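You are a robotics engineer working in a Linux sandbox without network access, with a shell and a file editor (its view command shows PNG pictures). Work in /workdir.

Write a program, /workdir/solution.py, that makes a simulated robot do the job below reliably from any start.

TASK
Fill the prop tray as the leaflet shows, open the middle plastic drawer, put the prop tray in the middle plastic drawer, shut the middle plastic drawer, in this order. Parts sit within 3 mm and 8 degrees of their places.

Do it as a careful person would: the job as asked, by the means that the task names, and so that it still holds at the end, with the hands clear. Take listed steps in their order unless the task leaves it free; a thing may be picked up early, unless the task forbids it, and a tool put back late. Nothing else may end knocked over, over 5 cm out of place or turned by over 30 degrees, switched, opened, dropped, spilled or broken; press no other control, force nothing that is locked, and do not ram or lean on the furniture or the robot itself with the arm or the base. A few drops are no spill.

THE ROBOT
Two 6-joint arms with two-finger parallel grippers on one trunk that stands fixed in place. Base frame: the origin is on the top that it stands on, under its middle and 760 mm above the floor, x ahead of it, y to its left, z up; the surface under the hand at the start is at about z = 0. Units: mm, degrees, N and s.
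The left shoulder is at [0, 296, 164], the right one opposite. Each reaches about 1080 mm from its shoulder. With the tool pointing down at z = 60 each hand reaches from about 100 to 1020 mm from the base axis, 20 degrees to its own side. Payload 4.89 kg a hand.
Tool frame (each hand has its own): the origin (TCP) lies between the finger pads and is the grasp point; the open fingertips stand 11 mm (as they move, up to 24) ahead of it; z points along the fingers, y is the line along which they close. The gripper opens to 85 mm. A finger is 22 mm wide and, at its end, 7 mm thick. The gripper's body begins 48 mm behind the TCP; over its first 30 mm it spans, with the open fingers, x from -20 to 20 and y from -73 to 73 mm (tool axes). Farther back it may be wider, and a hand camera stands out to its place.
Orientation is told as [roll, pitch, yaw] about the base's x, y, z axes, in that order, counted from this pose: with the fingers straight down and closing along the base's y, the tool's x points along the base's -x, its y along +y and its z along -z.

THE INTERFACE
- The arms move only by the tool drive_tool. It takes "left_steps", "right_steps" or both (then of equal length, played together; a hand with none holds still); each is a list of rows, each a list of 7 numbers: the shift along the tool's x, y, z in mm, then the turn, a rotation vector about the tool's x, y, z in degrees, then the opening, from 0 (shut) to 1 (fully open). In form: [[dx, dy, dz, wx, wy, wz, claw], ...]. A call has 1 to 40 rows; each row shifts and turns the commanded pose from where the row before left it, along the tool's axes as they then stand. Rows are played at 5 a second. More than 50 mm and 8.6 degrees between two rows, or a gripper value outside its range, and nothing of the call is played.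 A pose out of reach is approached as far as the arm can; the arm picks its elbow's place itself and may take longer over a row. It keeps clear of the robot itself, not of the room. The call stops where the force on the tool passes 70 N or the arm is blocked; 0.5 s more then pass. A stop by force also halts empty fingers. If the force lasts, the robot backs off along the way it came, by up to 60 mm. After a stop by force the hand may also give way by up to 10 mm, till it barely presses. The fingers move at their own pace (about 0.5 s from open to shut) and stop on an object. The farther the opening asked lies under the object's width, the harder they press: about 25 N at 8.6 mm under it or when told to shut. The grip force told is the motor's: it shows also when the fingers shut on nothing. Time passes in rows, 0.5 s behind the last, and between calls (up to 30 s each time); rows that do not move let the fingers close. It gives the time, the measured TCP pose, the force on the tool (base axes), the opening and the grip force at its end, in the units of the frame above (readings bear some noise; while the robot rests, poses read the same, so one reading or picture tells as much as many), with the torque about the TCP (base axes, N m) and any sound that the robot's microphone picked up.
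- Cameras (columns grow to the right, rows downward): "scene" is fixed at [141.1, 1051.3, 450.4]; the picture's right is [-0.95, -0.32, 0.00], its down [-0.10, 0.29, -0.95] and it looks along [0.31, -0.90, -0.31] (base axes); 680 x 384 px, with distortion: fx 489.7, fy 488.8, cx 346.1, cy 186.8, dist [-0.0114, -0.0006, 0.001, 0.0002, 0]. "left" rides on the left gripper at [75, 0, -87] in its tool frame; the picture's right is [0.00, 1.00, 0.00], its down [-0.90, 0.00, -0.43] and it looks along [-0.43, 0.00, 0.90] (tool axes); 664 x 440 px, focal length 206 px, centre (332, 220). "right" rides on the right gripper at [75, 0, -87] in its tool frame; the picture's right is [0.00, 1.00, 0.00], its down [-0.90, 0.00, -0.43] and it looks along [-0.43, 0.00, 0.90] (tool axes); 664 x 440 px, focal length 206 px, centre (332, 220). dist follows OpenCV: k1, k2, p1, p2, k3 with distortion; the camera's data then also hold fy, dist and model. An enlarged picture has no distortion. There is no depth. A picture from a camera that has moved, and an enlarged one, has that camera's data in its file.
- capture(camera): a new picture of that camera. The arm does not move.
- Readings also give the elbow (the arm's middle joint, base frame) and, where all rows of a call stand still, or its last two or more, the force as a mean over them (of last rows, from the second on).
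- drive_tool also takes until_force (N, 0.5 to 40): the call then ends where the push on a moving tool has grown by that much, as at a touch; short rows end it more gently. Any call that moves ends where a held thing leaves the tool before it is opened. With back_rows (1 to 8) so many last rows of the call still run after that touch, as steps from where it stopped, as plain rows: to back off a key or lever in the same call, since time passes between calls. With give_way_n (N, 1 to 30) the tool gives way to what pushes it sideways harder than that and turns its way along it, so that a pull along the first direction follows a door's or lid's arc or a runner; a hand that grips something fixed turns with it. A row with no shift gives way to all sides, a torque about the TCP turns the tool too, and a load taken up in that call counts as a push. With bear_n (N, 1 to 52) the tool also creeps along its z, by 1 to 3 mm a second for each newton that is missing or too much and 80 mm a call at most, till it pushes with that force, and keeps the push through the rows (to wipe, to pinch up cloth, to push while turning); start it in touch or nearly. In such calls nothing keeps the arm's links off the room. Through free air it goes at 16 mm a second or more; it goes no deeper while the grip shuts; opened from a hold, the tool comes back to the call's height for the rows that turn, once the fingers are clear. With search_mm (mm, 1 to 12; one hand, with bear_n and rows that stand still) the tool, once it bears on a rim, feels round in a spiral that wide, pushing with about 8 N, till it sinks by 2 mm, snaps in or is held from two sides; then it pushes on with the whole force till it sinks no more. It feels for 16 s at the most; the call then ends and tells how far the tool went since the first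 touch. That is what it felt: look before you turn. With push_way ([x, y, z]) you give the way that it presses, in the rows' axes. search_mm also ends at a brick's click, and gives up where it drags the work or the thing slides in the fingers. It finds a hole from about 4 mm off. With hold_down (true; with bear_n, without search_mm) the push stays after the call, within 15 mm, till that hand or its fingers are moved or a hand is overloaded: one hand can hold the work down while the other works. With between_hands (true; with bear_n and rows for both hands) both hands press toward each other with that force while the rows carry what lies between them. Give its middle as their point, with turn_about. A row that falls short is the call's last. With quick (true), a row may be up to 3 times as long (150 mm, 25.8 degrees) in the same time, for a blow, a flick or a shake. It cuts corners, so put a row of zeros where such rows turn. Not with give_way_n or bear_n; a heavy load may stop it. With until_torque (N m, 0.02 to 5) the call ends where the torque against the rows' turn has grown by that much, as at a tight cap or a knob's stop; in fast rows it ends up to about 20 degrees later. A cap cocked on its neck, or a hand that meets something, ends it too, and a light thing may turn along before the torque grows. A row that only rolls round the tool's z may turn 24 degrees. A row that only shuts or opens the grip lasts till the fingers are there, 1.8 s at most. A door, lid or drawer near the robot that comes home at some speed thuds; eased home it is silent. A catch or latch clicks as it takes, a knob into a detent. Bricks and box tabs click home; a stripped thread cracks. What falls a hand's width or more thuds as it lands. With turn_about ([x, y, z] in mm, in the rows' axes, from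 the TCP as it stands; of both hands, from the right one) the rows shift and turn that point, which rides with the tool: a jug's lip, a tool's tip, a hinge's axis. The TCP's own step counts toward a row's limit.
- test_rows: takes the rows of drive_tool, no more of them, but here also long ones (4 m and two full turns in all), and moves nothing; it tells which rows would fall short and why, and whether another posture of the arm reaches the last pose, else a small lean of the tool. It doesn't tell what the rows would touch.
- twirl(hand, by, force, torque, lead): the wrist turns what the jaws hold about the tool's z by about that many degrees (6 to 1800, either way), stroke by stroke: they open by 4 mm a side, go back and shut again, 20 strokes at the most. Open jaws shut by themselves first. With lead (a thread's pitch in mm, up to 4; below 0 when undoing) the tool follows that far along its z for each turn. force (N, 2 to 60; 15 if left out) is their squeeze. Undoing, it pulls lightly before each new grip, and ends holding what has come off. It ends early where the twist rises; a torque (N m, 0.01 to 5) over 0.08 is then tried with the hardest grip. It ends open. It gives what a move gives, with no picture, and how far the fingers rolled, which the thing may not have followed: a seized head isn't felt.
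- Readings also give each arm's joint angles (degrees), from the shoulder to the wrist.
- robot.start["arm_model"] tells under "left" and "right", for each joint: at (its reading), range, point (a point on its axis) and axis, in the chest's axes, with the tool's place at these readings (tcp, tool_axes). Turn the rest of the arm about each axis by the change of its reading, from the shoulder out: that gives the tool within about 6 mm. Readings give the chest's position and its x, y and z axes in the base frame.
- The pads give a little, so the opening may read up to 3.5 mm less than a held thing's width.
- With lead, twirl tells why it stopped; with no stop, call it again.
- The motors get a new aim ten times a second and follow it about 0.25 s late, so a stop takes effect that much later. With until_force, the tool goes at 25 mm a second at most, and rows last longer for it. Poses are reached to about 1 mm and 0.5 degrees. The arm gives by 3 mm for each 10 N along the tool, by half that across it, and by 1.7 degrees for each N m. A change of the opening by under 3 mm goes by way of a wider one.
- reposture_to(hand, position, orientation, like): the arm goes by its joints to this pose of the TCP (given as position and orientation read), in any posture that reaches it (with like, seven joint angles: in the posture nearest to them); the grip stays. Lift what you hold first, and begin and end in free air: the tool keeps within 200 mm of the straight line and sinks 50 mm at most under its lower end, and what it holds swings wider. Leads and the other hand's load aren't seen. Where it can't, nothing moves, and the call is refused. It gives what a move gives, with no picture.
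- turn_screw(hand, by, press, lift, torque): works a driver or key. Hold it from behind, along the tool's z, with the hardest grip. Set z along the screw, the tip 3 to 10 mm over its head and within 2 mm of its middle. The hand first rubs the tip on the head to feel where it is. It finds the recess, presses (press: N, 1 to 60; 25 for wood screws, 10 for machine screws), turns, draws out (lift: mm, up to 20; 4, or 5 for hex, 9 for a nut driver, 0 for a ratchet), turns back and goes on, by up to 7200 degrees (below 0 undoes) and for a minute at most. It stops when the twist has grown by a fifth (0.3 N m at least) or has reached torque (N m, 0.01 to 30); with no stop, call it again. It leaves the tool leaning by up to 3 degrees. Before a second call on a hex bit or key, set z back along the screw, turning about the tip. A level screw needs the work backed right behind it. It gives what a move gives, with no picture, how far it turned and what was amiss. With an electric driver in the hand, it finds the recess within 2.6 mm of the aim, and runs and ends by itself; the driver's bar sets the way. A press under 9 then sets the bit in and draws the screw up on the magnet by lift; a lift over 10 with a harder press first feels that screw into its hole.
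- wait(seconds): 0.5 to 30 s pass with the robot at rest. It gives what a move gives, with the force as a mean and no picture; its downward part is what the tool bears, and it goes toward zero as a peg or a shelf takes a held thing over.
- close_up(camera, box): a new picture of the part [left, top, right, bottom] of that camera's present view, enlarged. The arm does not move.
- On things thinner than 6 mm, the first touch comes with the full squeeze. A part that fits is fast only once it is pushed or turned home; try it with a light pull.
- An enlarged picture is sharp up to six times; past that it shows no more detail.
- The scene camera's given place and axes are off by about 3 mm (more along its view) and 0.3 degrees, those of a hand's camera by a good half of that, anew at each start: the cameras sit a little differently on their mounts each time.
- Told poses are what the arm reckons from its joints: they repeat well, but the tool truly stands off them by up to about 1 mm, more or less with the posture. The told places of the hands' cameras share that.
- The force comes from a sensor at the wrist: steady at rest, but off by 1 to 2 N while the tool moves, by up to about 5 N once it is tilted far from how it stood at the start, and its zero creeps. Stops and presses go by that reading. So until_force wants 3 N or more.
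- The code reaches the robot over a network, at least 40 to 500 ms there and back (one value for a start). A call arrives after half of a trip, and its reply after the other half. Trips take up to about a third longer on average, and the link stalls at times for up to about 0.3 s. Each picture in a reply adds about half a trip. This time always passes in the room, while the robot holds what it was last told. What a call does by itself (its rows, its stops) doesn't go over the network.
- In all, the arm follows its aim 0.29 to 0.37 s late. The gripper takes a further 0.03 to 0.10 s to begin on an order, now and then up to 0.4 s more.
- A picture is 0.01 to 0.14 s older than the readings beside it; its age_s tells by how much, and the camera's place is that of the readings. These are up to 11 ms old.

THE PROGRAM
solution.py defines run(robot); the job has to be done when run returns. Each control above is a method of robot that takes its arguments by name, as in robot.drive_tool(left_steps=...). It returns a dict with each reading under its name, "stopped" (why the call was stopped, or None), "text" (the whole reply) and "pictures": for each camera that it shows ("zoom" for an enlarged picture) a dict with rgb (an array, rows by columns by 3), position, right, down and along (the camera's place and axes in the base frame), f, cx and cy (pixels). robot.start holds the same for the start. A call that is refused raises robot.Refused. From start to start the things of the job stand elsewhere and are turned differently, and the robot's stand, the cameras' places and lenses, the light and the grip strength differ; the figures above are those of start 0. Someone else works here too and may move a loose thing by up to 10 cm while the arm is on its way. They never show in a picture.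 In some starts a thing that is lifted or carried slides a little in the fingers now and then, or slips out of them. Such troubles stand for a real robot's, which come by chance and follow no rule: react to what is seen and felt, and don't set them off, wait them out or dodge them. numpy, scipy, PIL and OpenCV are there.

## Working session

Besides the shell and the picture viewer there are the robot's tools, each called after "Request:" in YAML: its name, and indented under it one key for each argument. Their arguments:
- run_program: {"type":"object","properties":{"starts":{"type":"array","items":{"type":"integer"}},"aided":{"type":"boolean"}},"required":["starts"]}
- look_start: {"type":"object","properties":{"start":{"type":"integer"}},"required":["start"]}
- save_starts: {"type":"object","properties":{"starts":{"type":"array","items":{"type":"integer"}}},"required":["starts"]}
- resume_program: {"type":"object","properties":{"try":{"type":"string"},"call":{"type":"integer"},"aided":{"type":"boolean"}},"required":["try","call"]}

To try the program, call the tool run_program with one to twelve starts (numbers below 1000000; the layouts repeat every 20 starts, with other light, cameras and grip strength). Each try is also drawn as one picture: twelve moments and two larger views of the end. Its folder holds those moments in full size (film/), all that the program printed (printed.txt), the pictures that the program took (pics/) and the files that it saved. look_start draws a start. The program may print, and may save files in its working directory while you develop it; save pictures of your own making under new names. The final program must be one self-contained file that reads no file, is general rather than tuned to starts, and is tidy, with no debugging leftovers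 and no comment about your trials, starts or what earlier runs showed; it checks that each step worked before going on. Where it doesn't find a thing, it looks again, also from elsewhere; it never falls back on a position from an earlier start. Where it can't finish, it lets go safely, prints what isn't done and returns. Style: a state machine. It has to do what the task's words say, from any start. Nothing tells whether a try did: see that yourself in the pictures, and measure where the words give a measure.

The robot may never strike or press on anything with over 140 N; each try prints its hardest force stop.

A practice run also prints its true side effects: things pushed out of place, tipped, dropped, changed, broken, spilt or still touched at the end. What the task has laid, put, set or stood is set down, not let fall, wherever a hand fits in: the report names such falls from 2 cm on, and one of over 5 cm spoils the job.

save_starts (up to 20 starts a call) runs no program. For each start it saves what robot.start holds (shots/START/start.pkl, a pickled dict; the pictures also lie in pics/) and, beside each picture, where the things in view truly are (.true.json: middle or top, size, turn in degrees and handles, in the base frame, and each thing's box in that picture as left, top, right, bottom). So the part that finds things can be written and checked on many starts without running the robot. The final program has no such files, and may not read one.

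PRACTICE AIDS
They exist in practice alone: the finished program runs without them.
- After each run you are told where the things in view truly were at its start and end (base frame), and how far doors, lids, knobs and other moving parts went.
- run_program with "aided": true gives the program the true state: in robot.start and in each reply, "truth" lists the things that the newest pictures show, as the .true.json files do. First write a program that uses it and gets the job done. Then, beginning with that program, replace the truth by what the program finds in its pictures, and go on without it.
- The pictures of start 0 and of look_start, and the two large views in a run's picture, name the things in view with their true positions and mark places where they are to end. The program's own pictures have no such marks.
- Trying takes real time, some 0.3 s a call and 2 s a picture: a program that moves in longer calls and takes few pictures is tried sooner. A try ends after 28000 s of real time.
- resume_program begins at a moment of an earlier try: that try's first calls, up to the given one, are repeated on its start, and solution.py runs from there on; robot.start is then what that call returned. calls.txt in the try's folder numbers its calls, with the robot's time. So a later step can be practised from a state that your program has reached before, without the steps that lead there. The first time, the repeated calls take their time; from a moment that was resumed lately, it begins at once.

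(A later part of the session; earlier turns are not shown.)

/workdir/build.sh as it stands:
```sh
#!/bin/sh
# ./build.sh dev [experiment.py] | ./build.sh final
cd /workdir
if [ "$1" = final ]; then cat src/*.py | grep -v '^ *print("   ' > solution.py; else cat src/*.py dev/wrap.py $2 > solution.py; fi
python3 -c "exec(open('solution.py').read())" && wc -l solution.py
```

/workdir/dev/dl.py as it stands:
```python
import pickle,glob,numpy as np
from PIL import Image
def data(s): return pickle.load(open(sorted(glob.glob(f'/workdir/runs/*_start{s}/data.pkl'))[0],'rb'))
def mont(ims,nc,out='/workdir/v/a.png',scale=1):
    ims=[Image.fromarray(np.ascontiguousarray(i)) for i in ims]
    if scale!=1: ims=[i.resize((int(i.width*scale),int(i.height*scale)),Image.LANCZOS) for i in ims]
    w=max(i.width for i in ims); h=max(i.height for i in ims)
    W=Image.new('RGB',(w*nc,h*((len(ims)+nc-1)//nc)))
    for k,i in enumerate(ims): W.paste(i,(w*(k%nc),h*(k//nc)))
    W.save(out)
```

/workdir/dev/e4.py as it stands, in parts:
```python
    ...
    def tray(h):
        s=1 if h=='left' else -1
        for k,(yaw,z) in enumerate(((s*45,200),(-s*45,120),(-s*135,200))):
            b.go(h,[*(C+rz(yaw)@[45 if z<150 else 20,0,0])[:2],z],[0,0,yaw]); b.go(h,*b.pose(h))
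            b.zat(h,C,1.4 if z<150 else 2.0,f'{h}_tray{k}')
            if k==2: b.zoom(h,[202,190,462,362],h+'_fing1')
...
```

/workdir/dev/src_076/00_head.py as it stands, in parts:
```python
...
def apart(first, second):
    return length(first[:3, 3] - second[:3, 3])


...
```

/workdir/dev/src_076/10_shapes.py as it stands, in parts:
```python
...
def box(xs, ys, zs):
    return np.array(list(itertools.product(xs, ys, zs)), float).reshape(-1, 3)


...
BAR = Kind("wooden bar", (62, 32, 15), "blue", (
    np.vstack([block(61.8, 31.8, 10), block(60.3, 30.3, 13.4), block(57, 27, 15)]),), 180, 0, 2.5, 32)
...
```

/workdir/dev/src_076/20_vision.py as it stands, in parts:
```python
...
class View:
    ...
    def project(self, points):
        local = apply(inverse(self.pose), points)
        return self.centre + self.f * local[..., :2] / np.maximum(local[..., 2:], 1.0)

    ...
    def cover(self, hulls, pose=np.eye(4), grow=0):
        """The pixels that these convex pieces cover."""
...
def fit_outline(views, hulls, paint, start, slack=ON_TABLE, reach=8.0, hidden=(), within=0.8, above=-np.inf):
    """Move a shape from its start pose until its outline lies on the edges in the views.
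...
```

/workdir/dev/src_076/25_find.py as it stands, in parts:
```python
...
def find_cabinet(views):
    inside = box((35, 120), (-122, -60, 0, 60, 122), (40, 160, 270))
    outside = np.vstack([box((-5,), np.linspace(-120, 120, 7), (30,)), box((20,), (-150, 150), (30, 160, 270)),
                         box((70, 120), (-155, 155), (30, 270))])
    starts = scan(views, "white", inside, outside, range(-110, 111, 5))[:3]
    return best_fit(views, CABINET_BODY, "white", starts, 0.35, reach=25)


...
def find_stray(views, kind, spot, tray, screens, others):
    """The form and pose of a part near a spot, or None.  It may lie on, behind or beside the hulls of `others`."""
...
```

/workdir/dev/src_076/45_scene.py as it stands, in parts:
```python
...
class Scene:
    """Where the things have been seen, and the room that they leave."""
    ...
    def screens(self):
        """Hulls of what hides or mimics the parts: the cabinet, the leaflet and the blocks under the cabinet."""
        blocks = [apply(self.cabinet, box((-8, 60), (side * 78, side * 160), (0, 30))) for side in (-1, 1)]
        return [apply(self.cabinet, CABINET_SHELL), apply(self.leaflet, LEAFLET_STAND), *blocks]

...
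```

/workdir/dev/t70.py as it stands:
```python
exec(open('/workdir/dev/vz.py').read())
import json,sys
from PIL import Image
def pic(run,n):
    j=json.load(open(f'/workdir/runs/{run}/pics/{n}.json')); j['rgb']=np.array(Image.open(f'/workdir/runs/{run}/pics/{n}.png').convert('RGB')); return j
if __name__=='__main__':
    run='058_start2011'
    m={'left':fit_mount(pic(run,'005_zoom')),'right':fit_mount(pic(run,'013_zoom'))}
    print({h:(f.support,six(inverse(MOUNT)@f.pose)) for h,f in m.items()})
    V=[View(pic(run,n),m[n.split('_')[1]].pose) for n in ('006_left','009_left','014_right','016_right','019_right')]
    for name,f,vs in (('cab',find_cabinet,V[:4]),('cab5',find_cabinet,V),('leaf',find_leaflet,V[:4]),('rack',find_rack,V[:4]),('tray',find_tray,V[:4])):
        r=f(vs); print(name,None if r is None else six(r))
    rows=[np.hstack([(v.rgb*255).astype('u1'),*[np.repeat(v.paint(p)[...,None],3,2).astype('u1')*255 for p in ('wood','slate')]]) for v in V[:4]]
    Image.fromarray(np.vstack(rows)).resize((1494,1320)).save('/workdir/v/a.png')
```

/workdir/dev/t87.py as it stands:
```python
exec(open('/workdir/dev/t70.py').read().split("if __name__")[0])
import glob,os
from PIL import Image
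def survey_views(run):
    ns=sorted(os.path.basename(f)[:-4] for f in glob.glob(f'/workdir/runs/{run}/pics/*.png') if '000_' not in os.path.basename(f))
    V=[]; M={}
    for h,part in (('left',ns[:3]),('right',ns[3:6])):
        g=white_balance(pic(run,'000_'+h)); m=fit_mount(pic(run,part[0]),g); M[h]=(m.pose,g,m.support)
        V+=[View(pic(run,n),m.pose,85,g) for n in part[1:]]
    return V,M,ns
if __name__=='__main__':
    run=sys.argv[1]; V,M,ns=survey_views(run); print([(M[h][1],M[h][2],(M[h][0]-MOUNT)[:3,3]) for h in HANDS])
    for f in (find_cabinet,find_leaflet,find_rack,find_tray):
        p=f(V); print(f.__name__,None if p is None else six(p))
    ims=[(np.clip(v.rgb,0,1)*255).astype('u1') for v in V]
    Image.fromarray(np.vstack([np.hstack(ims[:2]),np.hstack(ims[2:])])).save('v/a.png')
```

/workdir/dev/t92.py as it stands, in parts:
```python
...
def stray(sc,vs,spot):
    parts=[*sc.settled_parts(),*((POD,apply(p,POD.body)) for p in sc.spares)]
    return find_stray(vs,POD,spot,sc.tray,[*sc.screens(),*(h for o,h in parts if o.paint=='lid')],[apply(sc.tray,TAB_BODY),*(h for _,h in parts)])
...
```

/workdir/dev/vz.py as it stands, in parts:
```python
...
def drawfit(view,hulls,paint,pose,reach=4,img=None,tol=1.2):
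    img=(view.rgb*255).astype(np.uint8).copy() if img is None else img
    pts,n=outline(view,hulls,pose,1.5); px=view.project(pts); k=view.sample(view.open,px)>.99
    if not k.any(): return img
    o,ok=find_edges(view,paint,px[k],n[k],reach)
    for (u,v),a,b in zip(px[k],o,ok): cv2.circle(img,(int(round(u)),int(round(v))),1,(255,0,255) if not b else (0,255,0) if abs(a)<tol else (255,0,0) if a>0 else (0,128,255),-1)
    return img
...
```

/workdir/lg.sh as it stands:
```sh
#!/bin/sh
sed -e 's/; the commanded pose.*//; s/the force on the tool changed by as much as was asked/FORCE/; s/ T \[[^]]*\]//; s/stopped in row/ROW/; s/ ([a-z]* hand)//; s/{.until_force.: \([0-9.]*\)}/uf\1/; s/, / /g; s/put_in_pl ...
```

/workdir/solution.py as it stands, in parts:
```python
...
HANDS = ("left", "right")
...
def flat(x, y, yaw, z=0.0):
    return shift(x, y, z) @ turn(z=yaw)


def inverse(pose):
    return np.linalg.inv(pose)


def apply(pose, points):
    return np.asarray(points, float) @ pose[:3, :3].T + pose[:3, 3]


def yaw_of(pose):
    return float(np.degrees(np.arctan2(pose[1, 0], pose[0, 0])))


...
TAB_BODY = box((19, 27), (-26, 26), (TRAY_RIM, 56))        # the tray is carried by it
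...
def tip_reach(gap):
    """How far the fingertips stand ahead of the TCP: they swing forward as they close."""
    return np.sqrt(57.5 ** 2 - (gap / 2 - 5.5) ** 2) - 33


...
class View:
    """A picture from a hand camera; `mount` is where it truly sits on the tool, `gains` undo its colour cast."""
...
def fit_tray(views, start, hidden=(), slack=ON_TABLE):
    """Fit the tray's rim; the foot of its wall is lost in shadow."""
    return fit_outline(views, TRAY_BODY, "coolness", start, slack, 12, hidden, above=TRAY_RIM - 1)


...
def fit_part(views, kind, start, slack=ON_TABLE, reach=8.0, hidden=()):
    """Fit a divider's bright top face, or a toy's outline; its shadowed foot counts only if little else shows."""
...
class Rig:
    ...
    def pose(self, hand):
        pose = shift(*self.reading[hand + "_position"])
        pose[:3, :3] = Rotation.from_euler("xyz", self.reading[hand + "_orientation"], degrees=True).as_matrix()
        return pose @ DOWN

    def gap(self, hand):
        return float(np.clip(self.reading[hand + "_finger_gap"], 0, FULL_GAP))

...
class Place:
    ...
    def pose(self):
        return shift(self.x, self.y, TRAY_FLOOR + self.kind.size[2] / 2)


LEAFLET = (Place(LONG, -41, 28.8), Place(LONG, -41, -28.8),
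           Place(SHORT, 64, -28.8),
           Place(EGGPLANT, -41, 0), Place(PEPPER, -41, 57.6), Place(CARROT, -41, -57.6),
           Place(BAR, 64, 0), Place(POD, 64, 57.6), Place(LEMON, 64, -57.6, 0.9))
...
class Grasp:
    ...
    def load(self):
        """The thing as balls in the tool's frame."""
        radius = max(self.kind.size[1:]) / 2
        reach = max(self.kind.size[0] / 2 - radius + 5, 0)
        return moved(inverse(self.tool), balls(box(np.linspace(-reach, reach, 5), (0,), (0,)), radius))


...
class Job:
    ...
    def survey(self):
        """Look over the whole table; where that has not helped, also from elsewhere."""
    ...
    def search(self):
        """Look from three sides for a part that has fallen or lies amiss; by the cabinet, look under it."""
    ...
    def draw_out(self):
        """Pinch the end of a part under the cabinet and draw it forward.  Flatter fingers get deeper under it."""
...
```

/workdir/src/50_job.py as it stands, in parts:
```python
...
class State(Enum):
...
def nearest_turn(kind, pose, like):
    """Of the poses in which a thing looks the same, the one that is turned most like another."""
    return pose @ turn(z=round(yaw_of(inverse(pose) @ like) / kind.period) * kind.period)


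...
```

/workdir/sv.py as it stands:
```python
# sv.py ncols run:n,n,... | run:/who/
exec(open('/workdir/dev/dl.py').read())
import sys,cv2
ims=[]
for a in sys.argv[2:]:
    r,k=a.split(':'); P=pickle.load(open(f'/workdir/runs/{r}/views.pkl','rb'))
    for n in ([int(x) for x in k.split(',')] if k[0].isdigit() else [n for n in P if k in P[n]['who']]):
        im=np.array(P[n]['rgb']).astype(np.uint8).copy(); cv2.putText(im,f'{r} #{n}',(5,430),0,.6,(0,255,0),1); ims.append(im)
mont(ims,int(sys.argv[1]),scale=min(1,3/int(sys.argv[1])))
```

```bash
cd /workdir && cat > dev/t101.py <<'EOF'
# offsets in every tray close-up of a run: t101.py RUN trayx trayy yaw
exec(open('/workdir/dev/t87.py').read().split("if __name__==")[0])
run=sys.argv[1]; V,M,ns=survey_views(run); tray=flat(*map(float,sys.argv[2:5]))
np.set_printoptions(precision=1,floatmode='fixed',sign=' ')
for n in ns:
    j=json.load(open(f'runs/{run}/pics/{n}.json'))
    if n.endswith('zoom') and abs(j['position'][2]-247.5)<3 and int(n[:3])>110:
        R=[]
        for h in HANDS:
            v=View(pic(run,n),M[h][0],85,M[h][1])
            hid=[apply(tray@pl.pose,1.1*pl.kind.points) for pl in LEAFLET if pl.kind.size[2]>35]
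            f=fit_tray([v],tray,hid); f=fit_tray([v],f.pose,hid)
            P=[fit_part([v],pl.kind,f.pose@pl.pose,reach=12,hidden=[apply(f.pose,TAB_BODY)]) for pl in LEAFLET[3:]]
            print(n,h[0],round(f.support,2),*[(pl.kind.name[:3]+str(six(inverse(f.pose@pl.pose)@p.pose)[[0,1,5]])) for pl,p in zip(LEAFLET[3:],P) if p.support>0.6])
EOF
python3 dev/t101.py 077_start7012 203 -91 -132; python3 dev/t101.py 077_start7014 252 -18 37
cat > dev/e27.py <<'EOF'
def experiment(job):
    """only fetch the bar from under the cabinet; report when the cabinet moves"""
    rig, spy = job.rig, job.rig.robot
    job.survey(); job.place = LEAFLET[6]; job.lost[job.place] = job.scene.cabinet[:3, 3]
    def tell(tag):
        T = spy._r.capture(camera='scene').get('truth') or []
        c = inverse(job.scene.cabinet); h = job.hand
        tip = apply(c @ rig.pose(h), (0, 0, tip_reach(rig.gap(h))))
        print(tag, 'tip', tip.round(1), round(rig.gap(h)), 'F', (c[:3, :3] @ rig.reading[h + '_contact_force']).round(1),
              *[(t['name'][:6], t['centre'][:2], t.get('yaw', t.get('handles'))) for t in T if t['name'] in ('middle plastic drawer', 'flat wooden bar')])
    follow = rig.follow
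    def watched(hand, poses, **o):
        r = follow(hand, poses, **o)
        if rig.arms[hand].flipped and rig.pose(hand)[2, 3] < 110: tell(spy.n)
        return r
    rig.follow = watched
    for k in range(2):
        job.search()
        if job.stray: break
        job.lost[job.place] = job.scene.cabinet[:3, 3]
    print('stray', (inverse(job.scene.cabinet) @ job.stray[1])[:3, 3], yaw_of(inverse(job.scene.cabinet) @ job.stray[1]), job.scene.cabinet[:2, 3])
    tell('before'); job.draw_out(); tell('after')
EOF
./build.sh dev dev/e27.py
```

```text
114_zoom l 1.0
114_zoom r 1.0
126_zoom l 0.89
126_zoom r 0.88
139_zoom l 1.0 egg[ 0.5  0.7  0.2]
139_zoom r 0.98 egg[ 0.9  0.5  0.3]
167_zoom l 0.88
167_zoom r 0.88
179_zoom l 1.0 egg[ 0.6  0.8  0.2] pep[-1.8  0.6 -0.2]
179_zoom r 1.0 egg[ 0.9  0.7  0.1] pep[-1.4  0.4 -0.2]
190_zoom l 0.91 pep[-1.9  0.7 -0.3]
190_zoom r 0.92 pep[-1.5  0.5 -0.3]
202_zoom l 1.0 egg[ 0.5  0.9  0.1] pep[-2.0  0.7 -0.3] car[-0.2 -1.0 -0.2]
202_zoom r 1.0 egg[ 0.8  0.8  0.1] pep[-1.6  0.5 -0.3] car[ 0.2 -0.8 -0.3]
206_zoom l 1.0 egg[ 0.2  0.9  0.0] pep[-1.9  0.7 -0.3] car[-0.3 -1.0 -0.3]
206_zoom r 1.0 egg[ 0.5  0.8  0.0] pep[-1.6  0.5 -0.3] car[ 0.1 -0.8 -0.3]
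290_zoom l 0.94 egg[ 0.1  0.7  0.6] pep[-1.9  0.7 -0.2] car[-0.1 -0.9 -0.2]
290_zoom r 0.94 egg[ 0.4  0.4  0.9] pep[-1.5  0.5 -0.2] car[ 0.2 -0.8 -0.2]
302_zoom l 1.0 egg[ 0.2  0.9  0.1] pep[-1.9  0.7 -0.3] car[-0.1 -0.9 -0.2] woo[ 0.0  0.5  0.8]
302_zoom r 1.0 egg[ 0.5  0.8  0.1] pep[-1.5  0.5 -0.2] car[ 0.2 -0.8 -0.2] woo[-0.0  0.4  0.8]
312_zoom l 0.94 egg[ 0.4  0.8  0.4] pep[-1.8  0.7 -0.2] car[-0.1 -0.9 -0.2] woo[-0.0  0.5  0.8]
312_zoom r 0.94 egg[ 0.7  0.6  0.6] pep[-1.4  0.4 -0.2] car[ 0.3 -0.7 -0.2] woo[-0.0  0.4  0.8]
323_zoom l 1.0 egg[ 0.2  0.9  0.2] pep[-1.9  0.7 -0.2] car[-0.2 -1.0 -0.1] woo[-0.0  0.5  0.9] cof[ 0.1  0.1  0.0]
323_zoom r 1.0 egg[ 0.6  0.7  0.0] pep[-1.6  0.5 -0.2] car[ 0.2 -0.8 -0.2] woo[-0.0  0.5  0.9] cof[ 0.4 -0.3  0.0]
333_zoom l 0.88 egg[ 0.4  0.8  0.3] pep[-1.8  0.7 -0.3] car[-0.0 -0.9 -0.2] woo[-0.0  0.5  0.7] cof[ 0.1  0.0  0.0]
333_zoom r 0.88 egg[ 0.7  0.7  0.2] pep[-1.4  0.5 -0.3] car[ 0.3 -0.8 -0.2] woo[ 0.0  0.4  0.8] cof[ 0.5 -0.3 -0.0]
344_zoom l 1.0 egg[ 0.5  0.9  0.1] pep[-1.8  0.7 -0.2] car[-0.2 -0.9 -0.2] woo[ 0.0  0.5  0.8] cof[ 0.2  0.1  0.0] lem[-0.2  0.7  0.6]
344_zoom r 1.0 egg[ 0.8  0.8  0.1] pep[-1.5  0.5 -0.2] car[ 0.1 -0.7 -0.3] woo[ 0.0  0.4  0.8] cof[ 0.4 -0.4 -0.0] lem[-0.2  0.9  0.7]
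362_zoom l 1.0 egg[ 0.2  0.7  0.4] pep[-2.7  0.3 -0.6] car[ 0.1 -0.7 -0.5] woo[ 0.4  0.5  0.9] cof[ 0.3 -0.0  0.0] lem[-0.3  0.5  0.6]
362_zoom r 1.0 egg[ 0.3  0.4  0.3] pep[-2.4 -0.1 -0.5] car[ 0.2 -0.8 -0.5] woo[ 0.1  0.2  0.9] cof[ 0.1 -0.5 -0.0] lem[-0.5  0.4  0.5]
112_zoom l 1.0
112_zoom r 1.0
124_zoom l 0.89
124_zoom r 0.88
137_zoom l 1.0 egg[ 0.1  1.6  0.8]
137_zoom r 0.95 egg[-0.4  1.1  0.7]
149_zoom l 0.89 egg[ 0.2  1.8  0.7]
149_zoom r 0.89 egg[-0.1  1.6  0.7]
161_zoom l 1.0 egg[ 0.5  1.5  0.6] pep[-0.3  0.1  0.5]
161_zoom r 1.0 egg[ 0.1  1.3  0.5] pep[-0.6 -0.5  0.6]
171_zoom l 0.89 egg[ 0.4  1.6  0.4] pep[-0.3  0.2  0.5]
171_zoom r 0.9 egg[ 0.2  1.3  0.3] pep[-0.6 -0.4  0.5]
183_zoom l 1.0 egg[ 0.4  1.8  0.7] pep[-0.2  0.3  0.5] car[ 2.7 -0.2  0.5]
183_zoom r 1.0 egg[-0.0  1.5  0.6] pep[-0.5 -0.3  0.6] car[ 2.0 -0.0  0.4]
198_zoom l 1.0 egg[ 0.4  1.7  0.5] pep[-0.3  0.3  0.5] car[ 0.9 -1.3 -0.3]
198_zoom r 1.0 egg[ 0.1  1.4  0.4] pep[-0.6 -0.3  0.5] car[ 0.2 -1.0 -0.4]
208_zoom l 0.92 egg[ 0.4  1.8  0.7] pep[-0.2  0.3  0.5] car[ 1.2 -1.4 -0.1]
208_zoom r 0.93 egg[-0.1  1.5  0.6] pep[-0.5 -0.3  0.5] car[ 0.5 -1.1 -0.2]
220_zoom l 1.0 egg[ 0.3  1.5  0.5] pep[-0.3  0.1  0.5] car[ 1.1 -1.4 -0.2] woo[ 1.0 -0.3 -0.3]
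220_zoom r 1.0 egg[-0.2  1.3  0.4] pep[-0.6 -0.5  0.6] car[ 0.4 -1.0 -0.3] woo[-0.3 -0.5 -0.3]
230_zoom l 0.91 egg[ 0.5  1.7  0.7] pep[-0.3  0.3  0.5] car[ 1.2 -1.3 -0.2]
230_zoom r 0.93 egg[ 0.0  1.4  0.6] pep[-0.6 -0.4  0.5] car[ 0.4 -1.1 -0.3]
242_zoom l 1.0 egg[ 0.4  1.6  0.6] pep[-0.3  0.2  0.5] car[ 1.2 -1.4 -0.2] woo[ 1.1 -0.3 -0.3] cof[ 3.8  0.5 -0.0]
242_zoom r 1.0 egg[-0.0  1.4  0.5] pep[-0.6 -0.4  0.6] car[ 0.6 -1.1 -0.3] woo[-0.2 -0.5 -0.3] cof[ 2.7  0.1  0.0]
256_zoom l 1.0 egg[ 0.4  1.6  0.7] pep[-0.3  0.2  0.5] car[ 1.1 -1.4 -0.2] woo[ 1.1 -0.3 -0.3] cof[ 2.2  0.3  0.0]
256_zoom r 1.0 egg[ 0.0  1.4  0.6] pep[-0.6 -0.4  0.6] car[ 0.4 -1.0 -0.3] woo[-0.2 -0.5 -0.4] cof[ 1.0 -0.1  0.0]
264_zoom l 1.0 egg[-0.2  1.6  0.7] pep[-0.0 -0.0  0.2] car[-0.0 -1.2 -0.1] woo[-0.2 -0.2 -0.3] cof[ 1.2  0.2 -0.0]
264_zoom r 1.0 egg[ 0.4  1.1  0.8] pep[ 0.7 -0.8  0.2] car[ 0.7 -1.2 -0.1] woo[-0.3 -0.7 -0.4] cof[ 1.3 -0.7  0.0]
281_zoom l 0.89 egg[ 0.1  1.5  0.6] pep[-0.4 -0.2  0.6] car[ 0.7 -1.0 -0.3] cof[ 1.4 -0.0 -0.0]
281_zoom r 0.8 egg[-0.5  1.0  0.5] pep[-0.6 -1.1  0.6] car[ 0.1 -1.1 -0.3] cof[ 0.2 -0.9  0.0]
292_zoom l 1.0 egg[ 0.1  1.5  0.7] pep[-0.4 -0.1  0.5] car[ 0.6 -1.0 -0.3] woo[ 0.4 -0.4 -0.3] cof[ 1.5  0.1 -0.0] lem[-0.1  1.5 -0.6]
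292_zoom r 0.98 egg[-0.5  1.0  0.6] pep[-0.6 -1.0  0.6] car[ 0.2 -1.1 -0.3] woo[-0.9 -0.9 -0.3] cof[ 0.4 -0.7  0.0] lem[-1.1  1.4 -0.7]
311_zoom l 1.0 egg[ 0.5  1.9  0.8] pep[-0.7  0.1  0.1] car[ 0.6 -0.8 -0.4] woo[ 0.8 -0.1 -0.3] cof[ 2.3  0.6  0.0] lem[ 0.5  1.6 -0.8]
311_zoom r 1.0 egg[ 0.3  1.4  0.9] pep[-0.4 -0.7  0.3] car[ 0.2 -0.9 -0.4] woo[-0.3 -0.7 -0.3] cof[ 1.2 -0.3  0.0] lem[-0.5  1.6 -0.8]
2233 solution.py
```

Request:
run_program:
  starts: [7012]
  aided: true

```text
start 7012: the program ran to its end; ended at 112 s after 33 calls; force stops 0; side effects: none; picture: runs/078_start7012/film.png
truly, at the start (base frame, mm): prop tray middle [203.0, -91.0, 28.0], turned -132.0 degrees; long divider middle [435.0, -10.0, 22.0], turned -91.0 degrees; long divider middle [480.0, -11.0, 22.0], turned -91.0 degrees; short divider middle [525.0, -11.0, 22.0], turned -91.0 degrees; toy carrot middle [296.0, -373.0, 20.0], turned -12.0 degrees; toy eggplant middle [214.0, -474.0, 16.0], turned 57.0 degrees; toy pepper middle [537.0, -382.0, 22.0], turned -110.0 degrees; toy lemon middle [472.0, -570.0, 25.0], turned 34.0 degrees; flat wooden bar middle [649.0, -392.0, 8.0], turned 5.0 degrees; coffee pod middle [342.0, -480.0, 22.0], turned -53.0 degrees; toy carrot middle [217.0, 200.0, 20.0], turned -159.0 degrees; toy eggplant middle [425.0, 295.0, 16.0], turned -176.0 degrees; toy lemon middle [295.0, 299.0, 25.0], turned 64.0 degrees; coffee pod middle [418.0, 129.0, 22.0], turned 89.0 degrees; middle plastic drawer middle [741.0, -487.0, 136.0], slid to 0.0 (shut 0.0, open 210.0); middle plastic drawer inside top [704.0, -457.0, 122.0], turned -128.0 degrees
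truly, at the end (base frame, mm): prop tray middle [203.0, -91.0, 28.0], turned -132.0 degrees; long divider middle [435.0, -10.0, 22.0], turned -91.0 degrees; long divider middle [480.0, -11.0, 22.0], turned -91.0 degrees; short divider middle [525.0, -11.0, 22.0], turned -91.0 degrees; toy carrot middle [296.0, -373.0, 20.0], turned -12.0 degrees; toy eggplant middle [214.0, -474.0, 16.0], turned 57.0 degrees; toy pepper middle [537.0, -382.0, 22.0], turned -110.0 degrees; toy lemon middle [472.0, -570.0, 25.0], turned 34.0 degrees; flat wooden bar middle [649.0, -392.0, 8.0], turned 5.0 degrees; coffee pod middle [342.0, -480.0, 22.0], turned -53.0 degrees; toy carrot middle [217.0, 200.0, 20.0], turned -159.0 degrees; toy eggplant middle [425.0, 295.0, 16.0], turned -176.0 degrees; toy lemon middle [295.0, 299.0, 25.0], turned 64.0 degrees; coffee pod middle [418.0, 129.0, 22.0], turned 89.0 degrees; middle plastic drawer middle [741.0, -487.0, 136.0], slid to 0.0 (shut 0.0, open 210.0); middle plastic drawer inside top [704.0, -457.0, 122.0], turned -128.0 degrees
truly, parts that move: middle plastic drawer slides from 0 (shut) to 210 (open) mm: 0 at the start, 0 to 0 on the way, 0 at the end; top plastic drawer slides from 0 (shut) to 210 (open) mm: 0 at the start, 0 to 0 on the way, 0 at the end
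CRASH TypeError("'NoneType' object is not subscriptable")
```

```bash
cd /workdir && ./lg.sh 078_start7012 200 | tail -22; python3 sv.py 2 078_start7012:search
```

```text
#27 93.8 experiment/search/bring_camera/bring/travel/watched l n27  [543.1 -214.0 125.8] [0.3 54.9 111.8] F [-1.2 0.1 -0.7] gap 85.1 0.1 
     off [ 0.2  0.4 -0.4  0.   0.2  0.2]
#28 pic experiment/search
#29 100.9 experiment/search/bring_camera/bring/park/travel/watched l n27  [380.0 430.1 400.8] [-0.1 0.1 0.1] F [0.3 -0.1 -0.6] gap 85.1 0.1 
     off [ 0.   0.1  0.8 -0.1  0.1  0.1]
#30 107.6 experiment/search/bring_camera/bring/travel/watched r n28  [467.5 -269.9 126.1] [-0.1 55.2 141.0] F [-1.4 0.5 0.5] gap 85.1 0.1 
     off [-0.3 -0.2 -0.1 -0.1 -0.2 -0.3]
#31 pic experiment/search
#32 110.8 experiment/search/bring_camera/bring/travel/watched r n7  [444.7 -309.6 126.5] [0.2 54.8 156.6] F [-0.9 0.2 0.0] gap 85.1 0.1 
     off [ 1.2  0.4  0.3 -0.   0.2  0.1]
#33 pic experiment/search
   rack [0. 0. 0. 0.]
   stray [(0.76 15 np.float64(649.9) np.float64(-391.8) np.float64(8.4)) (0.64 32 np.float64(649.1) np.float64(-388.3) np.float64(16.0))]
Traceback (most recent call last):
  File "solution.py" line 2207 in run
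    globals().get('experiment' Job.run)(spy.job)
    ~~~~~~~~~~~~~~~~~~~~~~~~~~~~~~~~~~~~^^^^^^^^^
  File "solution.py" line 2232 in experiment
    print('stray' (inverse(job.scene.cabinet) @ job.stray[1])[:3 3] yaw_of(inverse(job.scene.cabinet) @ job.stray[1]) job.scene.cabinet[:2 3])
                                                 ~~~~~~~~~^^^
TypeError: 'NoneType' object is not subscriptable
  cpu 25.365735081
```

View /workdir/v/a.png

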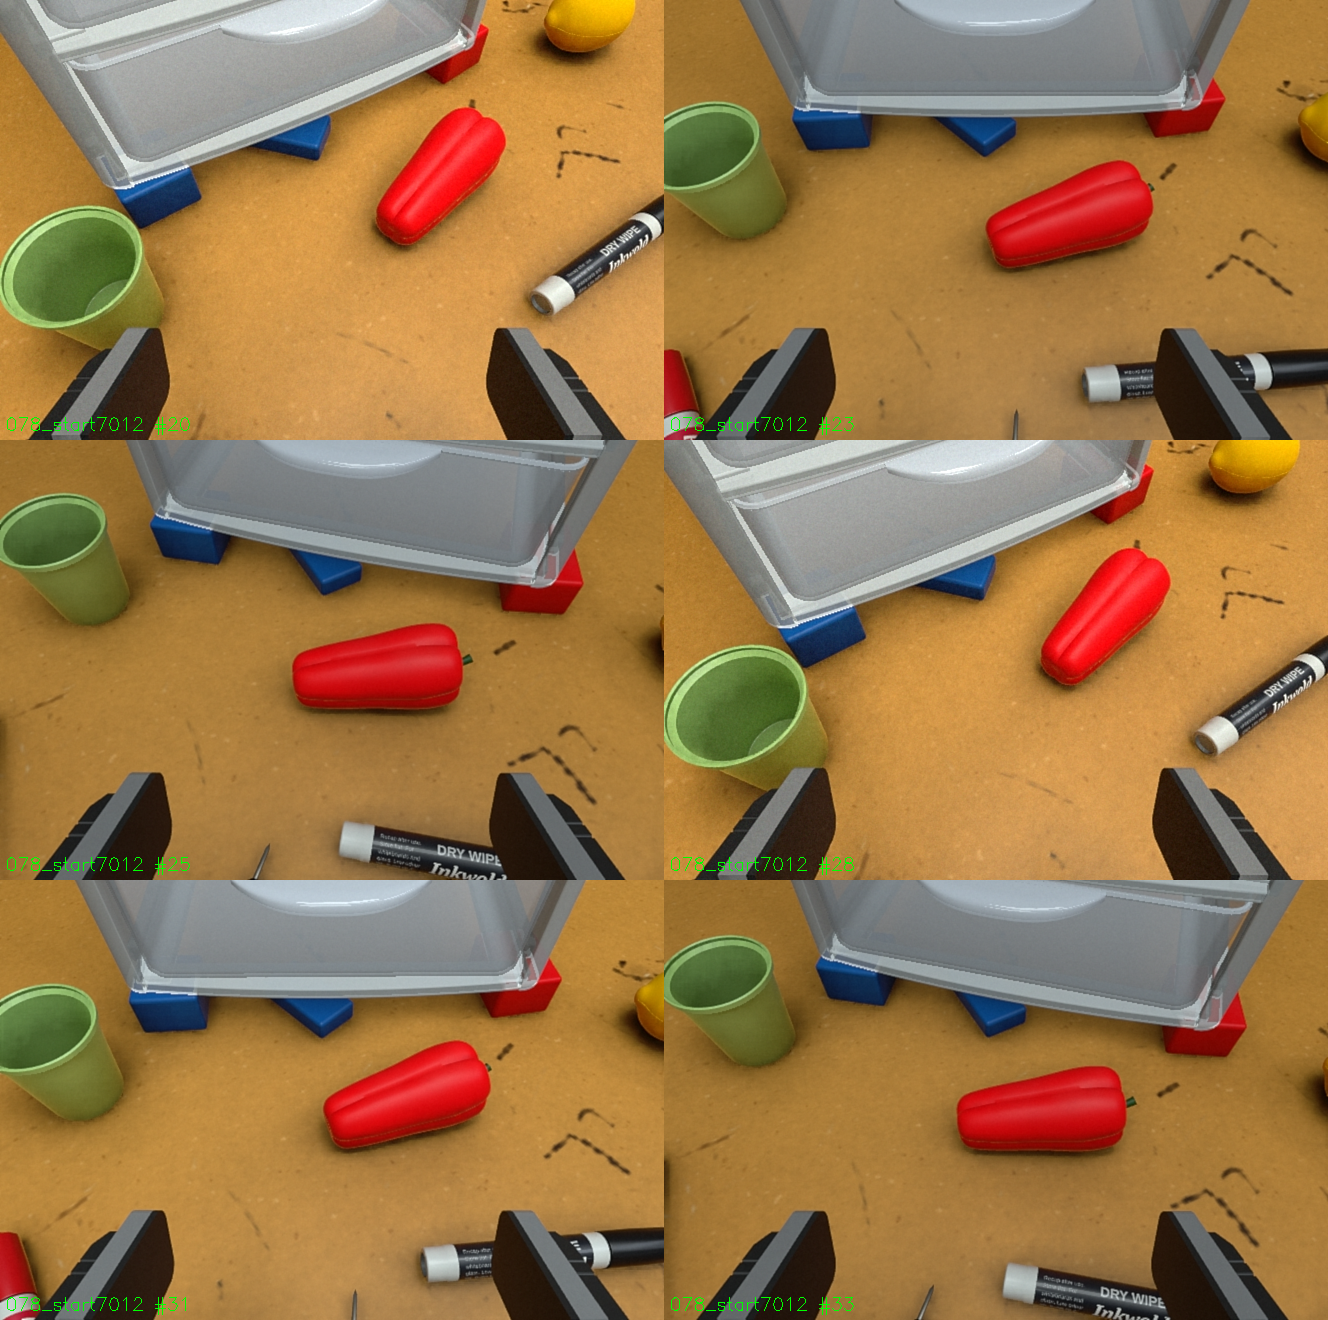

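```bash
cd /workdir && cat > dev/e27.py <<'EOF'
def experiment(job):
    """only fetch the bar from under the cabinet; report when the cabinet moves"""
    rig, spy = job.rig, job.rig.robot
    job.visits[State.SURVEY] = job.visits[State.SEARCH] = 1
    job.survey(); job.place = LEAFLET[4]; job.is_due = lambda: True
    s = State.PICK
    while s is not State.INSPECT:
        s = {State.PICK: job.pick, State.PLACE: job.put_in_place, State.SET_ASIDE: job.set_aside}[s]()
    job.place = LEAFLET[6]; job.lost[job.place] = job.scene.cabinet[:3, 3]
    def tell(tag):
        T = spy._r.capture(camera='scene').get('truth') or []
        c = inverse(job.scene.cabinet); h = job.hand
        tip = apply(c @ rig.pose(h), (0, 0, tip_reach(rig.gap(h))))
        print(tag, 'tip', tip.round(1), round(rig.gap(h)), 'F', (c[:3, :3] @ rig.reading[h + '_contact_force']).round(1),
              *[(t['name'][:4], t['centre'][:2], t.get('yaw', t.get('handles'))) for t in T if t['name'] in ('middle plastic drawer', 'flat wooden bar')])
    follow = rig.follow
    def watched(hand, poses, **o):
        r = follow(hand, poses, **o)
        if rig.arms[hand].flipped and rig.pose(hand)[2, 3] < 22: tell(spy.n)
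        return r
    rig.follow = watched
    job.search()
    print('stray', (inverse(job.scene.cabinet) @ job.stray[1])[:3, 3], yaw_of(inverse(job.scene.cabinet) @ job.stray[1]), job.scene.cabinet[:2, 3])
    job.draw_out(); tell('after')
EOF
./build.sh dev dev/e27.py
```

```text
2235 solution.py
```

Request:
run_program:
  starts: [7012]
  aided: true

```text
start 7012: the program ran to its end; ended at 141 s after 57 calls; force stops 0; side effects: none; picture: runs/079_start7012/film.png
truly, at the start (base frame, mm): prop tray middle [203.0, -91.0, 28.0], turned -132.0 degrees; long divider middle [435.0, -10.0, 22.0], turned -91.0 degrees; long divider middle [480.0, -11.0, 22.0], turned -91.0 degrees; short divider middle [525.0, -11.0, 22.0], turned -91.0 degrees; toy carrot middle [296.0, -373.0, 20.0], turned -12.0 degrees; toy eggplant middle [214.0, -474.0, 16.0], turned 57.0 degrees; toy pepper middle [537.0, -382.0, 22.0], turned -110.0 degrees; toy lemon middle [472.0, -570.0, 25.0], turned 34.0 degrees; flat wooden bar middle [649.0, -392.0, 8.0], turned 5.0 degrees; coffee pod middle [342.0, -480.0, 22.0], turned -53.0 degrees; toy carrot middle [217.0, 200.0, 20.0], turned -159.0 degrees; toy eggplant middle [425.0, 295.0, 16.0], turned -176.0 degrees; toy lemon middle [295.0, 299.0, 25.0], turned 64.0 degrees; coffee pod middle [418.0, 129.0, 22.0], turned 89.0 degrees; middle plastic drawer middle [741.0, -487.0, 136.0], slid to 0.0 (shut 0.0, open 210.0); middle plastic drawer inside top [704.0, -457.0, 122.0], turned -128.0 degrees
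truly, at the end (base frame, mm): prop tray middle [203.0, -91.0, 28.0], turned -132.0 degrees; long divider middle [435.0, -10.0, 22.0], turned -91.0 degrees; long divider middle [480.0, -11.0, 22.0], turned -91.0 degrees; short divider middle [525.0, -11.0, 22.0], turned -91.0 degrees; toy carrot middle [296.0, -373.0, 20.0], turned -12.0 degrees; toy eggplant middle [214.0, -474.0, 16.0], turned 57.0 degrees; toy pepper middle [275.0, -99.0, 26.0], turned -132.0 degrees; toy lemon middle [472.0, -570.0, 25.0], turned 34.0 degrees; flat wooden bar middle [649.0, -392.0, 8.0], turned 5.0 degrees; coffee pod middle [342.0, -480.0, 22.0], turned -53.0 degrees; toy carrot middle [217.0, 200.0, 20.0], turned -159.0 degrees; toy eggplant middle [425.0, 295.0, 16.0], turned -176.0 degrees; toy lemon middle [295.0, 299.0, 25.0], turned 64.0 degrees; coffee pod middle [418.0, 129.0, 22.0], turned 89.0 degrees; middle plastic drawer middle [741.0, -487.0, 136.0], slid to 0.0 (shut 0.0, open 210.0); middle plastic drawer inside top [704.0, -457.0, 122.0], turned -128.0 degrees
truly, parts that move: middle plastic drawer slides from 0 (shut) to 210 (open) mm: 0 at the start, 0 to 0 on the way, 0 at the end; top plastic drawer slides from 0 (shut) to 210 (open) mm: 0 at the start, 0 to 0 on the way, 0 at the end
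stray [42.85 16.51  7.5 ] 48.00233105583948 [ 608.89 -382.22]
CRASH Trouble('the wooden bar lies too far under the cabinet')
```

```bash
cd /workdir && cat > dev/t102.py <<'EOF'
exec(open('/workdir/dev/t87.py').read().split("if __name__==")[0])
import io,contextlib
true=flat(649,-392,5,7.5); SETS=[]
for run in '077_start7012 072_start5012 058_start2012 069_start92 039_start52 050_start72 078_start7012 079_start7012'.split():
    try: V,M,ns=survey_views(run)
    except Exception as e: print(run,e); continue
    J={n:json.load(open(f'runs/{run}/pics/{n}.json')) for n in ns}
    cab=find_cabinet([*V,View(pic(run,ns[6]),M['right'][0],85,M['right'][1])])
    L=[n for n in ns if abs(J[n]['position'][2]-238)<4 and np.array(J[n]['along'])@cab[:3,0]>0.3 and apply(inverse(cab),J[n]['position'])[0]>-260]
    for k in range(0,6 if run[:3] in ('072','078') else 3,3):
        SETS.append((run,L[k:k+3],cab,[(pic(run,n),M[h][0],85,M[h][1]) for n,h in zip(L[k:k+3],('left','right','right'))]))
pickle.dump(SETS,open('dev/under.pkl','wb'))
EOF
python3 dev/t102.py; cat > dev/t103.py <<'EOF'
exec(open('/workdir/dev/t87.py').read().split("if __name__==")[0])
import io,contextlib
true=flat(649,-392,5,7.5); ims=[]
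for run,L,cab,A in pickle.load(open('dev/under.pkl','rb')):
    sc=Scene(); sc.cabinet=cab; sc.leaflet=flat(600,500,0); V=[View(*a) for a in A]
    with contextlib.redirect_stdout(io.StringIO()): s=find_stray(V,BAR,cab[:3,3],flat(203,-91,-132),sc.screens(),[])
    f=fit_part(V,BAR,true)
    print(run,L[0],s and (s[0].size,six(inverse(true)@nearest_turn(BAR,s[1],true))),'from true',six(inverse(true)@f.pose)[[0,1,5]],round(f.support,2),round(f.seen,2))
    if run[:3] in ('079','072') and len(ims)<6: ims+=[drawfit(v,BAR.hulls,'blue',s[1])[60:200,220:420] for v in V]
mont(ims,3,scale=2.5)
EOF
python3 dev/t103.py
```

```text
050_start72 [Errno 2] No such file or directory: '/workdir/runs/050_start72/pics/000_left.json'
077_start7012 210_zoom ((62, 32, 15), array([-0.01, -4.34,  0.  ,  0.  ,  0.  ,  0.3 ])) from true [ 0.02 -2.58  0.58] 0.79 0.35
072_start5012 208_zoom ((62, 32, 15), array([ 7.13, -9.17,  0.  , -3.74,  1.71, -1.31])) from true [ 0.11 -0.96  0.62] 0.71 0.4
072_start5012 223_zoom ((62, 32, 15), array([ 1.97, -4.94,  0.  , -3.16, -7.71, -0.09])) from true [ 0.17 -0.93  1.02] 0.69 0.34
058_start2012 214_zoom ((62, 32, 15), array([-12.6 , -16.67,   0.  ,   0.  ,   0.  , -87.76])) from true [ 1.64 -1.19  0.16] 0.61 0.39
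069_start92 214_zoom ((62, 32, 15), array([ 0.32, -1.33,  0.  ,  0.  ,  0.  ,  0.39])) from true [ 0.32 -1.33  0.39] 0.86 0.35
039_start52 205_zoom ((62, 32, 15), array([-16.1 , -19.08,   4.  ,   0.  ,   0.  , -89.25])) from true [ 1.07 -3.81  0.36] 0.72 0.31
078_start7012 027_zoom ((62, 32, 15), array([ 1.64, -0.69,  0.  , 11.72, -8.86,  7.77])) from true [-0.49 -1.65  0.17] 0.75 0.41
078_start7012 039_zoom ((62, 32, 15), array([ 0.9 ,  0.1 ,  0.86, 12.58, -9.08,  8.14])) from true [-0.44 -1.84  0.47] 0.75 0.41
079_start7012 069_zoom ((62, 32, 15), array([ 3.31, -4.35,  0.  ,  6.61, -7.44,  4.82])) from true [-0.73 -1.96  0.09] 0.73 0.41
```

View /workdir/v/a.png

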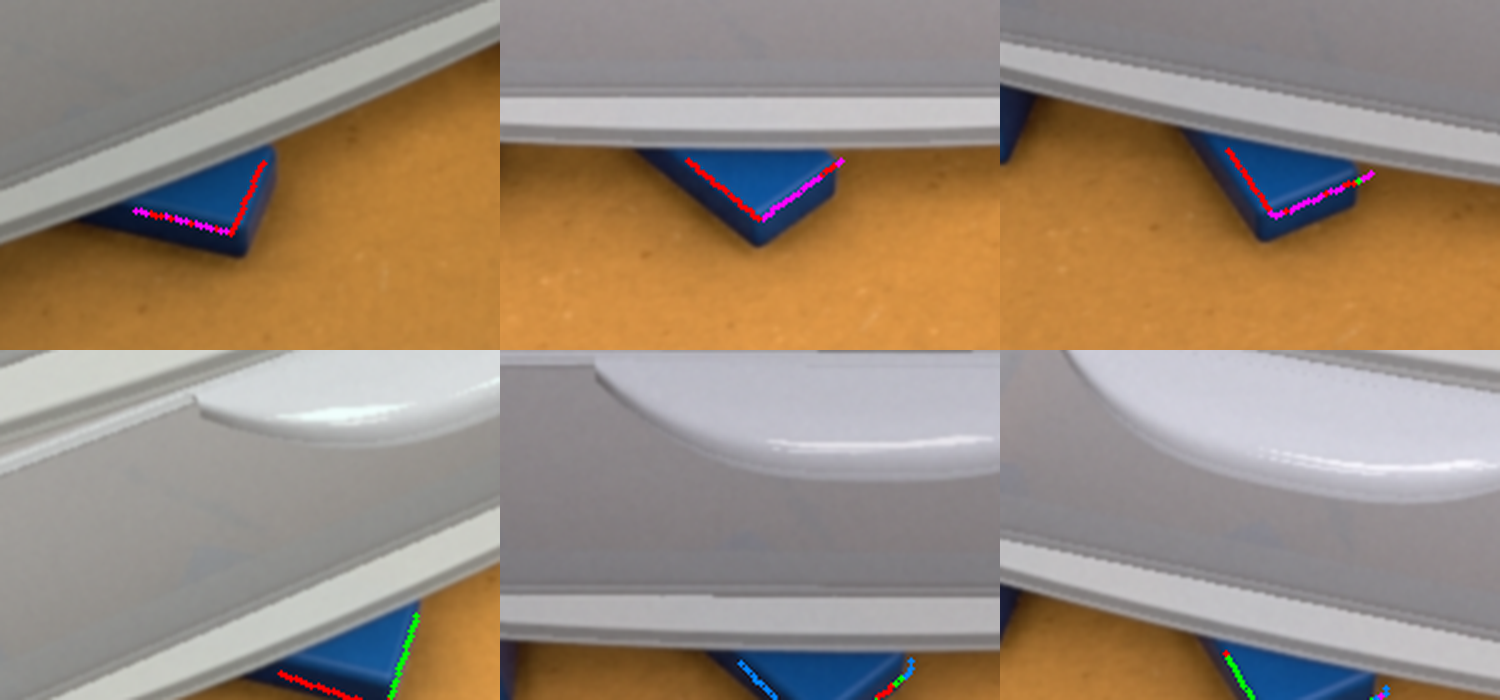

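```bash
cd /workdir; cat > dev/t104.py <<'EOF'
exec(open('/workdir/dev/t87.py').read().split("if __name__==")[0])
true=flat(649,-392,5,7.5); ims=[]
np.set_printoptions(precision=1,floatmode='fixed',sign=' ')
for run,L,cab,A in pickle.load(open('dev/under.pkl','rb')):
    sc=Scene(); sc.cabinet=cab; sc.leaflet=flat(600,500,0); V=[View(*a) for a in A]
    for v in V: v.open&=~v.cover(sc.screens(),grow=1)
    out=[]
    for paint in ('blue','thing','coolness'):
        f=fit_outline(V,BAR.hulls,paint,true,reach=8,within=1.2)
        out.append(f"{paint} {six(inverse(true)@f.pose)[[0,1,5]]} {f.support:.2f}")
    print(run,L[0],*out)
    if len(ims)<18:
      v=V[1]; u,w=v.project(true[:3,3]).astype(int); c=(slice(max(w-30,0),w+60),slice(u-70,u+70))
      ims+=[(v.rgb.clip(0,1)*255).astype('u1')[c],(np.dstack([v.paint('thing'),v.open,v.paint('blue')])*255).astype('u1')[c]]
mont(ims,6,scale=1.8)
EOF
python3 dev/t104.py
```

```text
077_start7012 210_zoom blue [-0.4 -1.8  1.0] 0.77 thing [-0.7 -0.4  0.9] 0.93 coolness [-0.6 -0.5  1.0] 0.99
072_start5012 208_zoom blue [-0.1 -0.8  0.7] 0.61 thing [ 0.2 -0.4  0.7] 0.96 coolness [ 0.3 -0.4  0.6] 0.98
072_start5012 223_zoom blue [-0.1 -0.9  0.9] 0.56 thing [-0.3 -0.6  0.8] 0.86 coolness [-0.2 -0.6  0.8] 0.86
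058_start2012 214_zoom blue [ 1.4 -0.9  0.5] 0.62 thing [ 0.9  0.9  0.7] 0.80 coolness [ 1.0  0.9  0.7] 1.00
069_start92 214_zoom blue [ 0.3 -1.1  0.4] 0.82 thing [ 0.1 -0.5  0.7] 0.94 coolness [ 0.1 -0.6  0.8] 1.00
039_start52 205_zoom blue [ 1.0 -3.7  0.5] 0.56 thing [ 0.8 -0.7  1.0] 0.84 coolness [ 0.9 -0.7  1.1] 0.92
078_start7012 027_zoom blue [-0.7 -1.4  0.5] 0.73 thing [-0.8 -0.4  0.7] 0.99 coolness [-0.6 -0.5  0.7] 1.00
078_start7012 039_zoom blue [-0.7 -1.7  0.7] 0.70 thing [-0.7 -0.4  0.8] 0.97 coolness [-0.6 -0.5  0.8] 1.00
079_start7012 069_zoom blue [-0.9 -1.8  0.3] 0.68 thing [-0.7 -0.5  0.7] 0.97 coolness [-0.6 -0.6  0.6] 1.00
```

View /workdir/v/a.png

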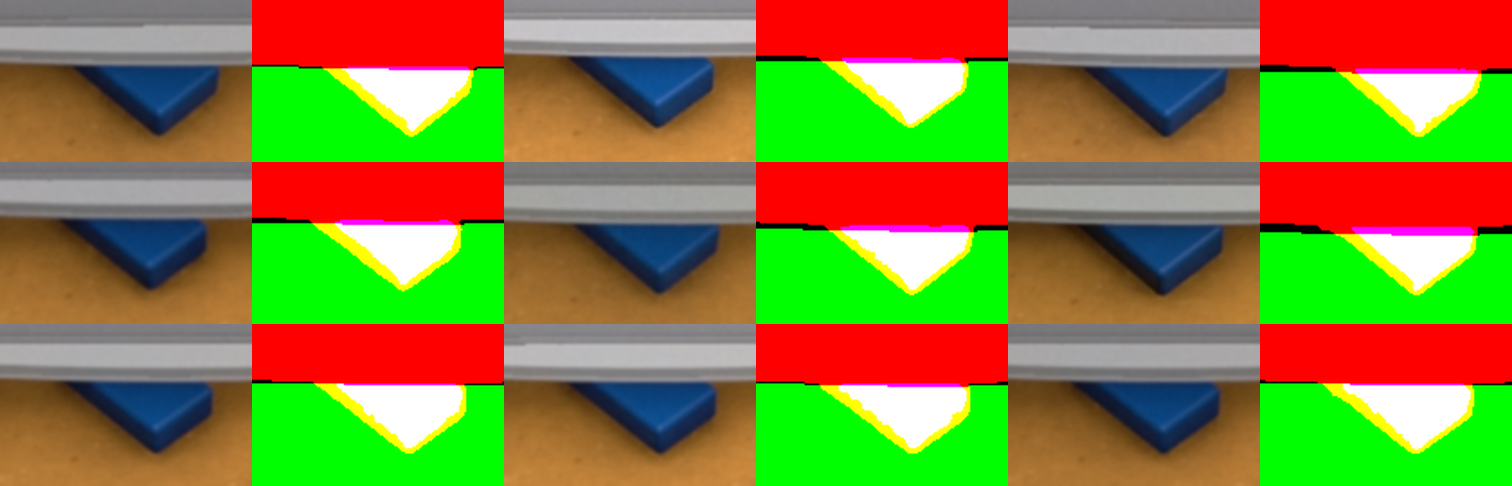

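```bash
cd /workdir && cat > dev/t105.py <<'EOF'
exec(open('/workdir/dev/t87.py').read().split("if __name__==")[0])
import io,contextlib,time
true=flat(649,-392,5,7.5)
np.set_printoptions(precision=1,floatmode='fixed',sign=' ')
for run,L,cab,A in pickle.load(open('dev/under.pkl','rb')):
    sc=Scene(); sc.cabinet=cab; sc.leaflet=flat(600,500,0); V=[View(*a) for a in A]
    with contextlib.redirect_stdout(io.StringIO()): kind,rough=find_stray(V,BAR,cab[:3,3],flat(203,-91,-132),sc.screens(),[])
    out=[]
    for paint in ('thing','coolness'):
        t=time.time()
        starts=[flat(*rough[:2,3],yaw_of(rough),kind.size[2]/2)@flat(*o) for o in box((-15,0,15),(-15,0,15),(0,90))]
        F=sorted((fit_outline(V,kind.hulls,paint,s,reach=12,within=1.2) for s in starts),key=lambda f:-f.support); F=[f for f in F if f.seen>0.12]
        p=F[0].pose; g=next(f for f in F if apart(f.pose,true)>4)
        out.append(f"{paint} {six(inverse(true)@nearest_turn(BAR,p,true))[[0,1,5]]} {F[0].support:.2f}/{F[0].seen:.2f} wrong {g.support:.2f}/{g.seen:.2f} {time.time()-t:.1f}s")
    print(run,L[0],*out)
EOF
python3 dev/t105.py
```

```text
077_start7012 210_zoom thing [-0.4 -0.4  1.2] 0.99/0.37 wrong 0.83/0.39 0.5s coolness [-0.5 -0.6  2.1] 1.00/0.37 wrong 0.92/0.39 0.4s
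072_start5012 208_zoom thing [ 0.2 -0.4  0.7] 0.96/0.41 wrong 0.73/0.42 0.4s coolness [ 0.4 -0.4  0.7] 1.00/0.40 wrong 0.85/0.41 0.3s
072_start5012 223_zoom thing [-0.3 -0.6  0.8] 0.86/0.35 wrong 0.76/0.36 0.4s coolness [-0.2 -0.6  0.8] 0.87/0.35 wrong 0.81/0.36 0.3s
058_start2012 214_zoom thing [ 0.9  0.9  0.7] 0.79/0.41 wrong 0.66/0.42 0.5s coolness [ 1.0  0.9  0.7] 1.00/0.40 wrong 0.91/0.39 0.4s
069_start92 214_zoom thing [ 0.1 -0.5  0.7] 0.95/0.36 wrong 0.87/0.38 0.5s coolness [ 0.1 -0.6  0.8] 1.00/0.36 wrong 0.95/0.37 0.4s
039_start52 205_zoom thing [ 0.8 -0.7  1.1] 0.84/0.35 wrong 0.84/0.35 0.5s coolness [-14.2 -16.6 -89.9] 0.93/0.34 wrong 0.93/0.34 0.3s
078_start7012 027_zoom thing [-0.7 -0.4  0.7] 0.99/0.42 wrong 0.76/0.42 0.6s coolness [-0.6 -0.5  0.7] 1.00/0.41 wrong 0.87/0.36 0.4s
078_start7012 039_zoom thing [-0.1 -0.4  0.7] 0.98/0.41 wrong 0.74/0.42 0.6s coolness [-0.6 -0.5  0.8] 1.00/0.42 wrong 0.85/0.36 0.4s
079_start7012 069_zoom thing [-0.5 -0.5  0.7] 0.98/0.42 wrong 0.75/0.42 0.5s coolness [-0.5 -0.6  0.7] 1.00/0.42 wrong 0.84/0.42 0.4s
```

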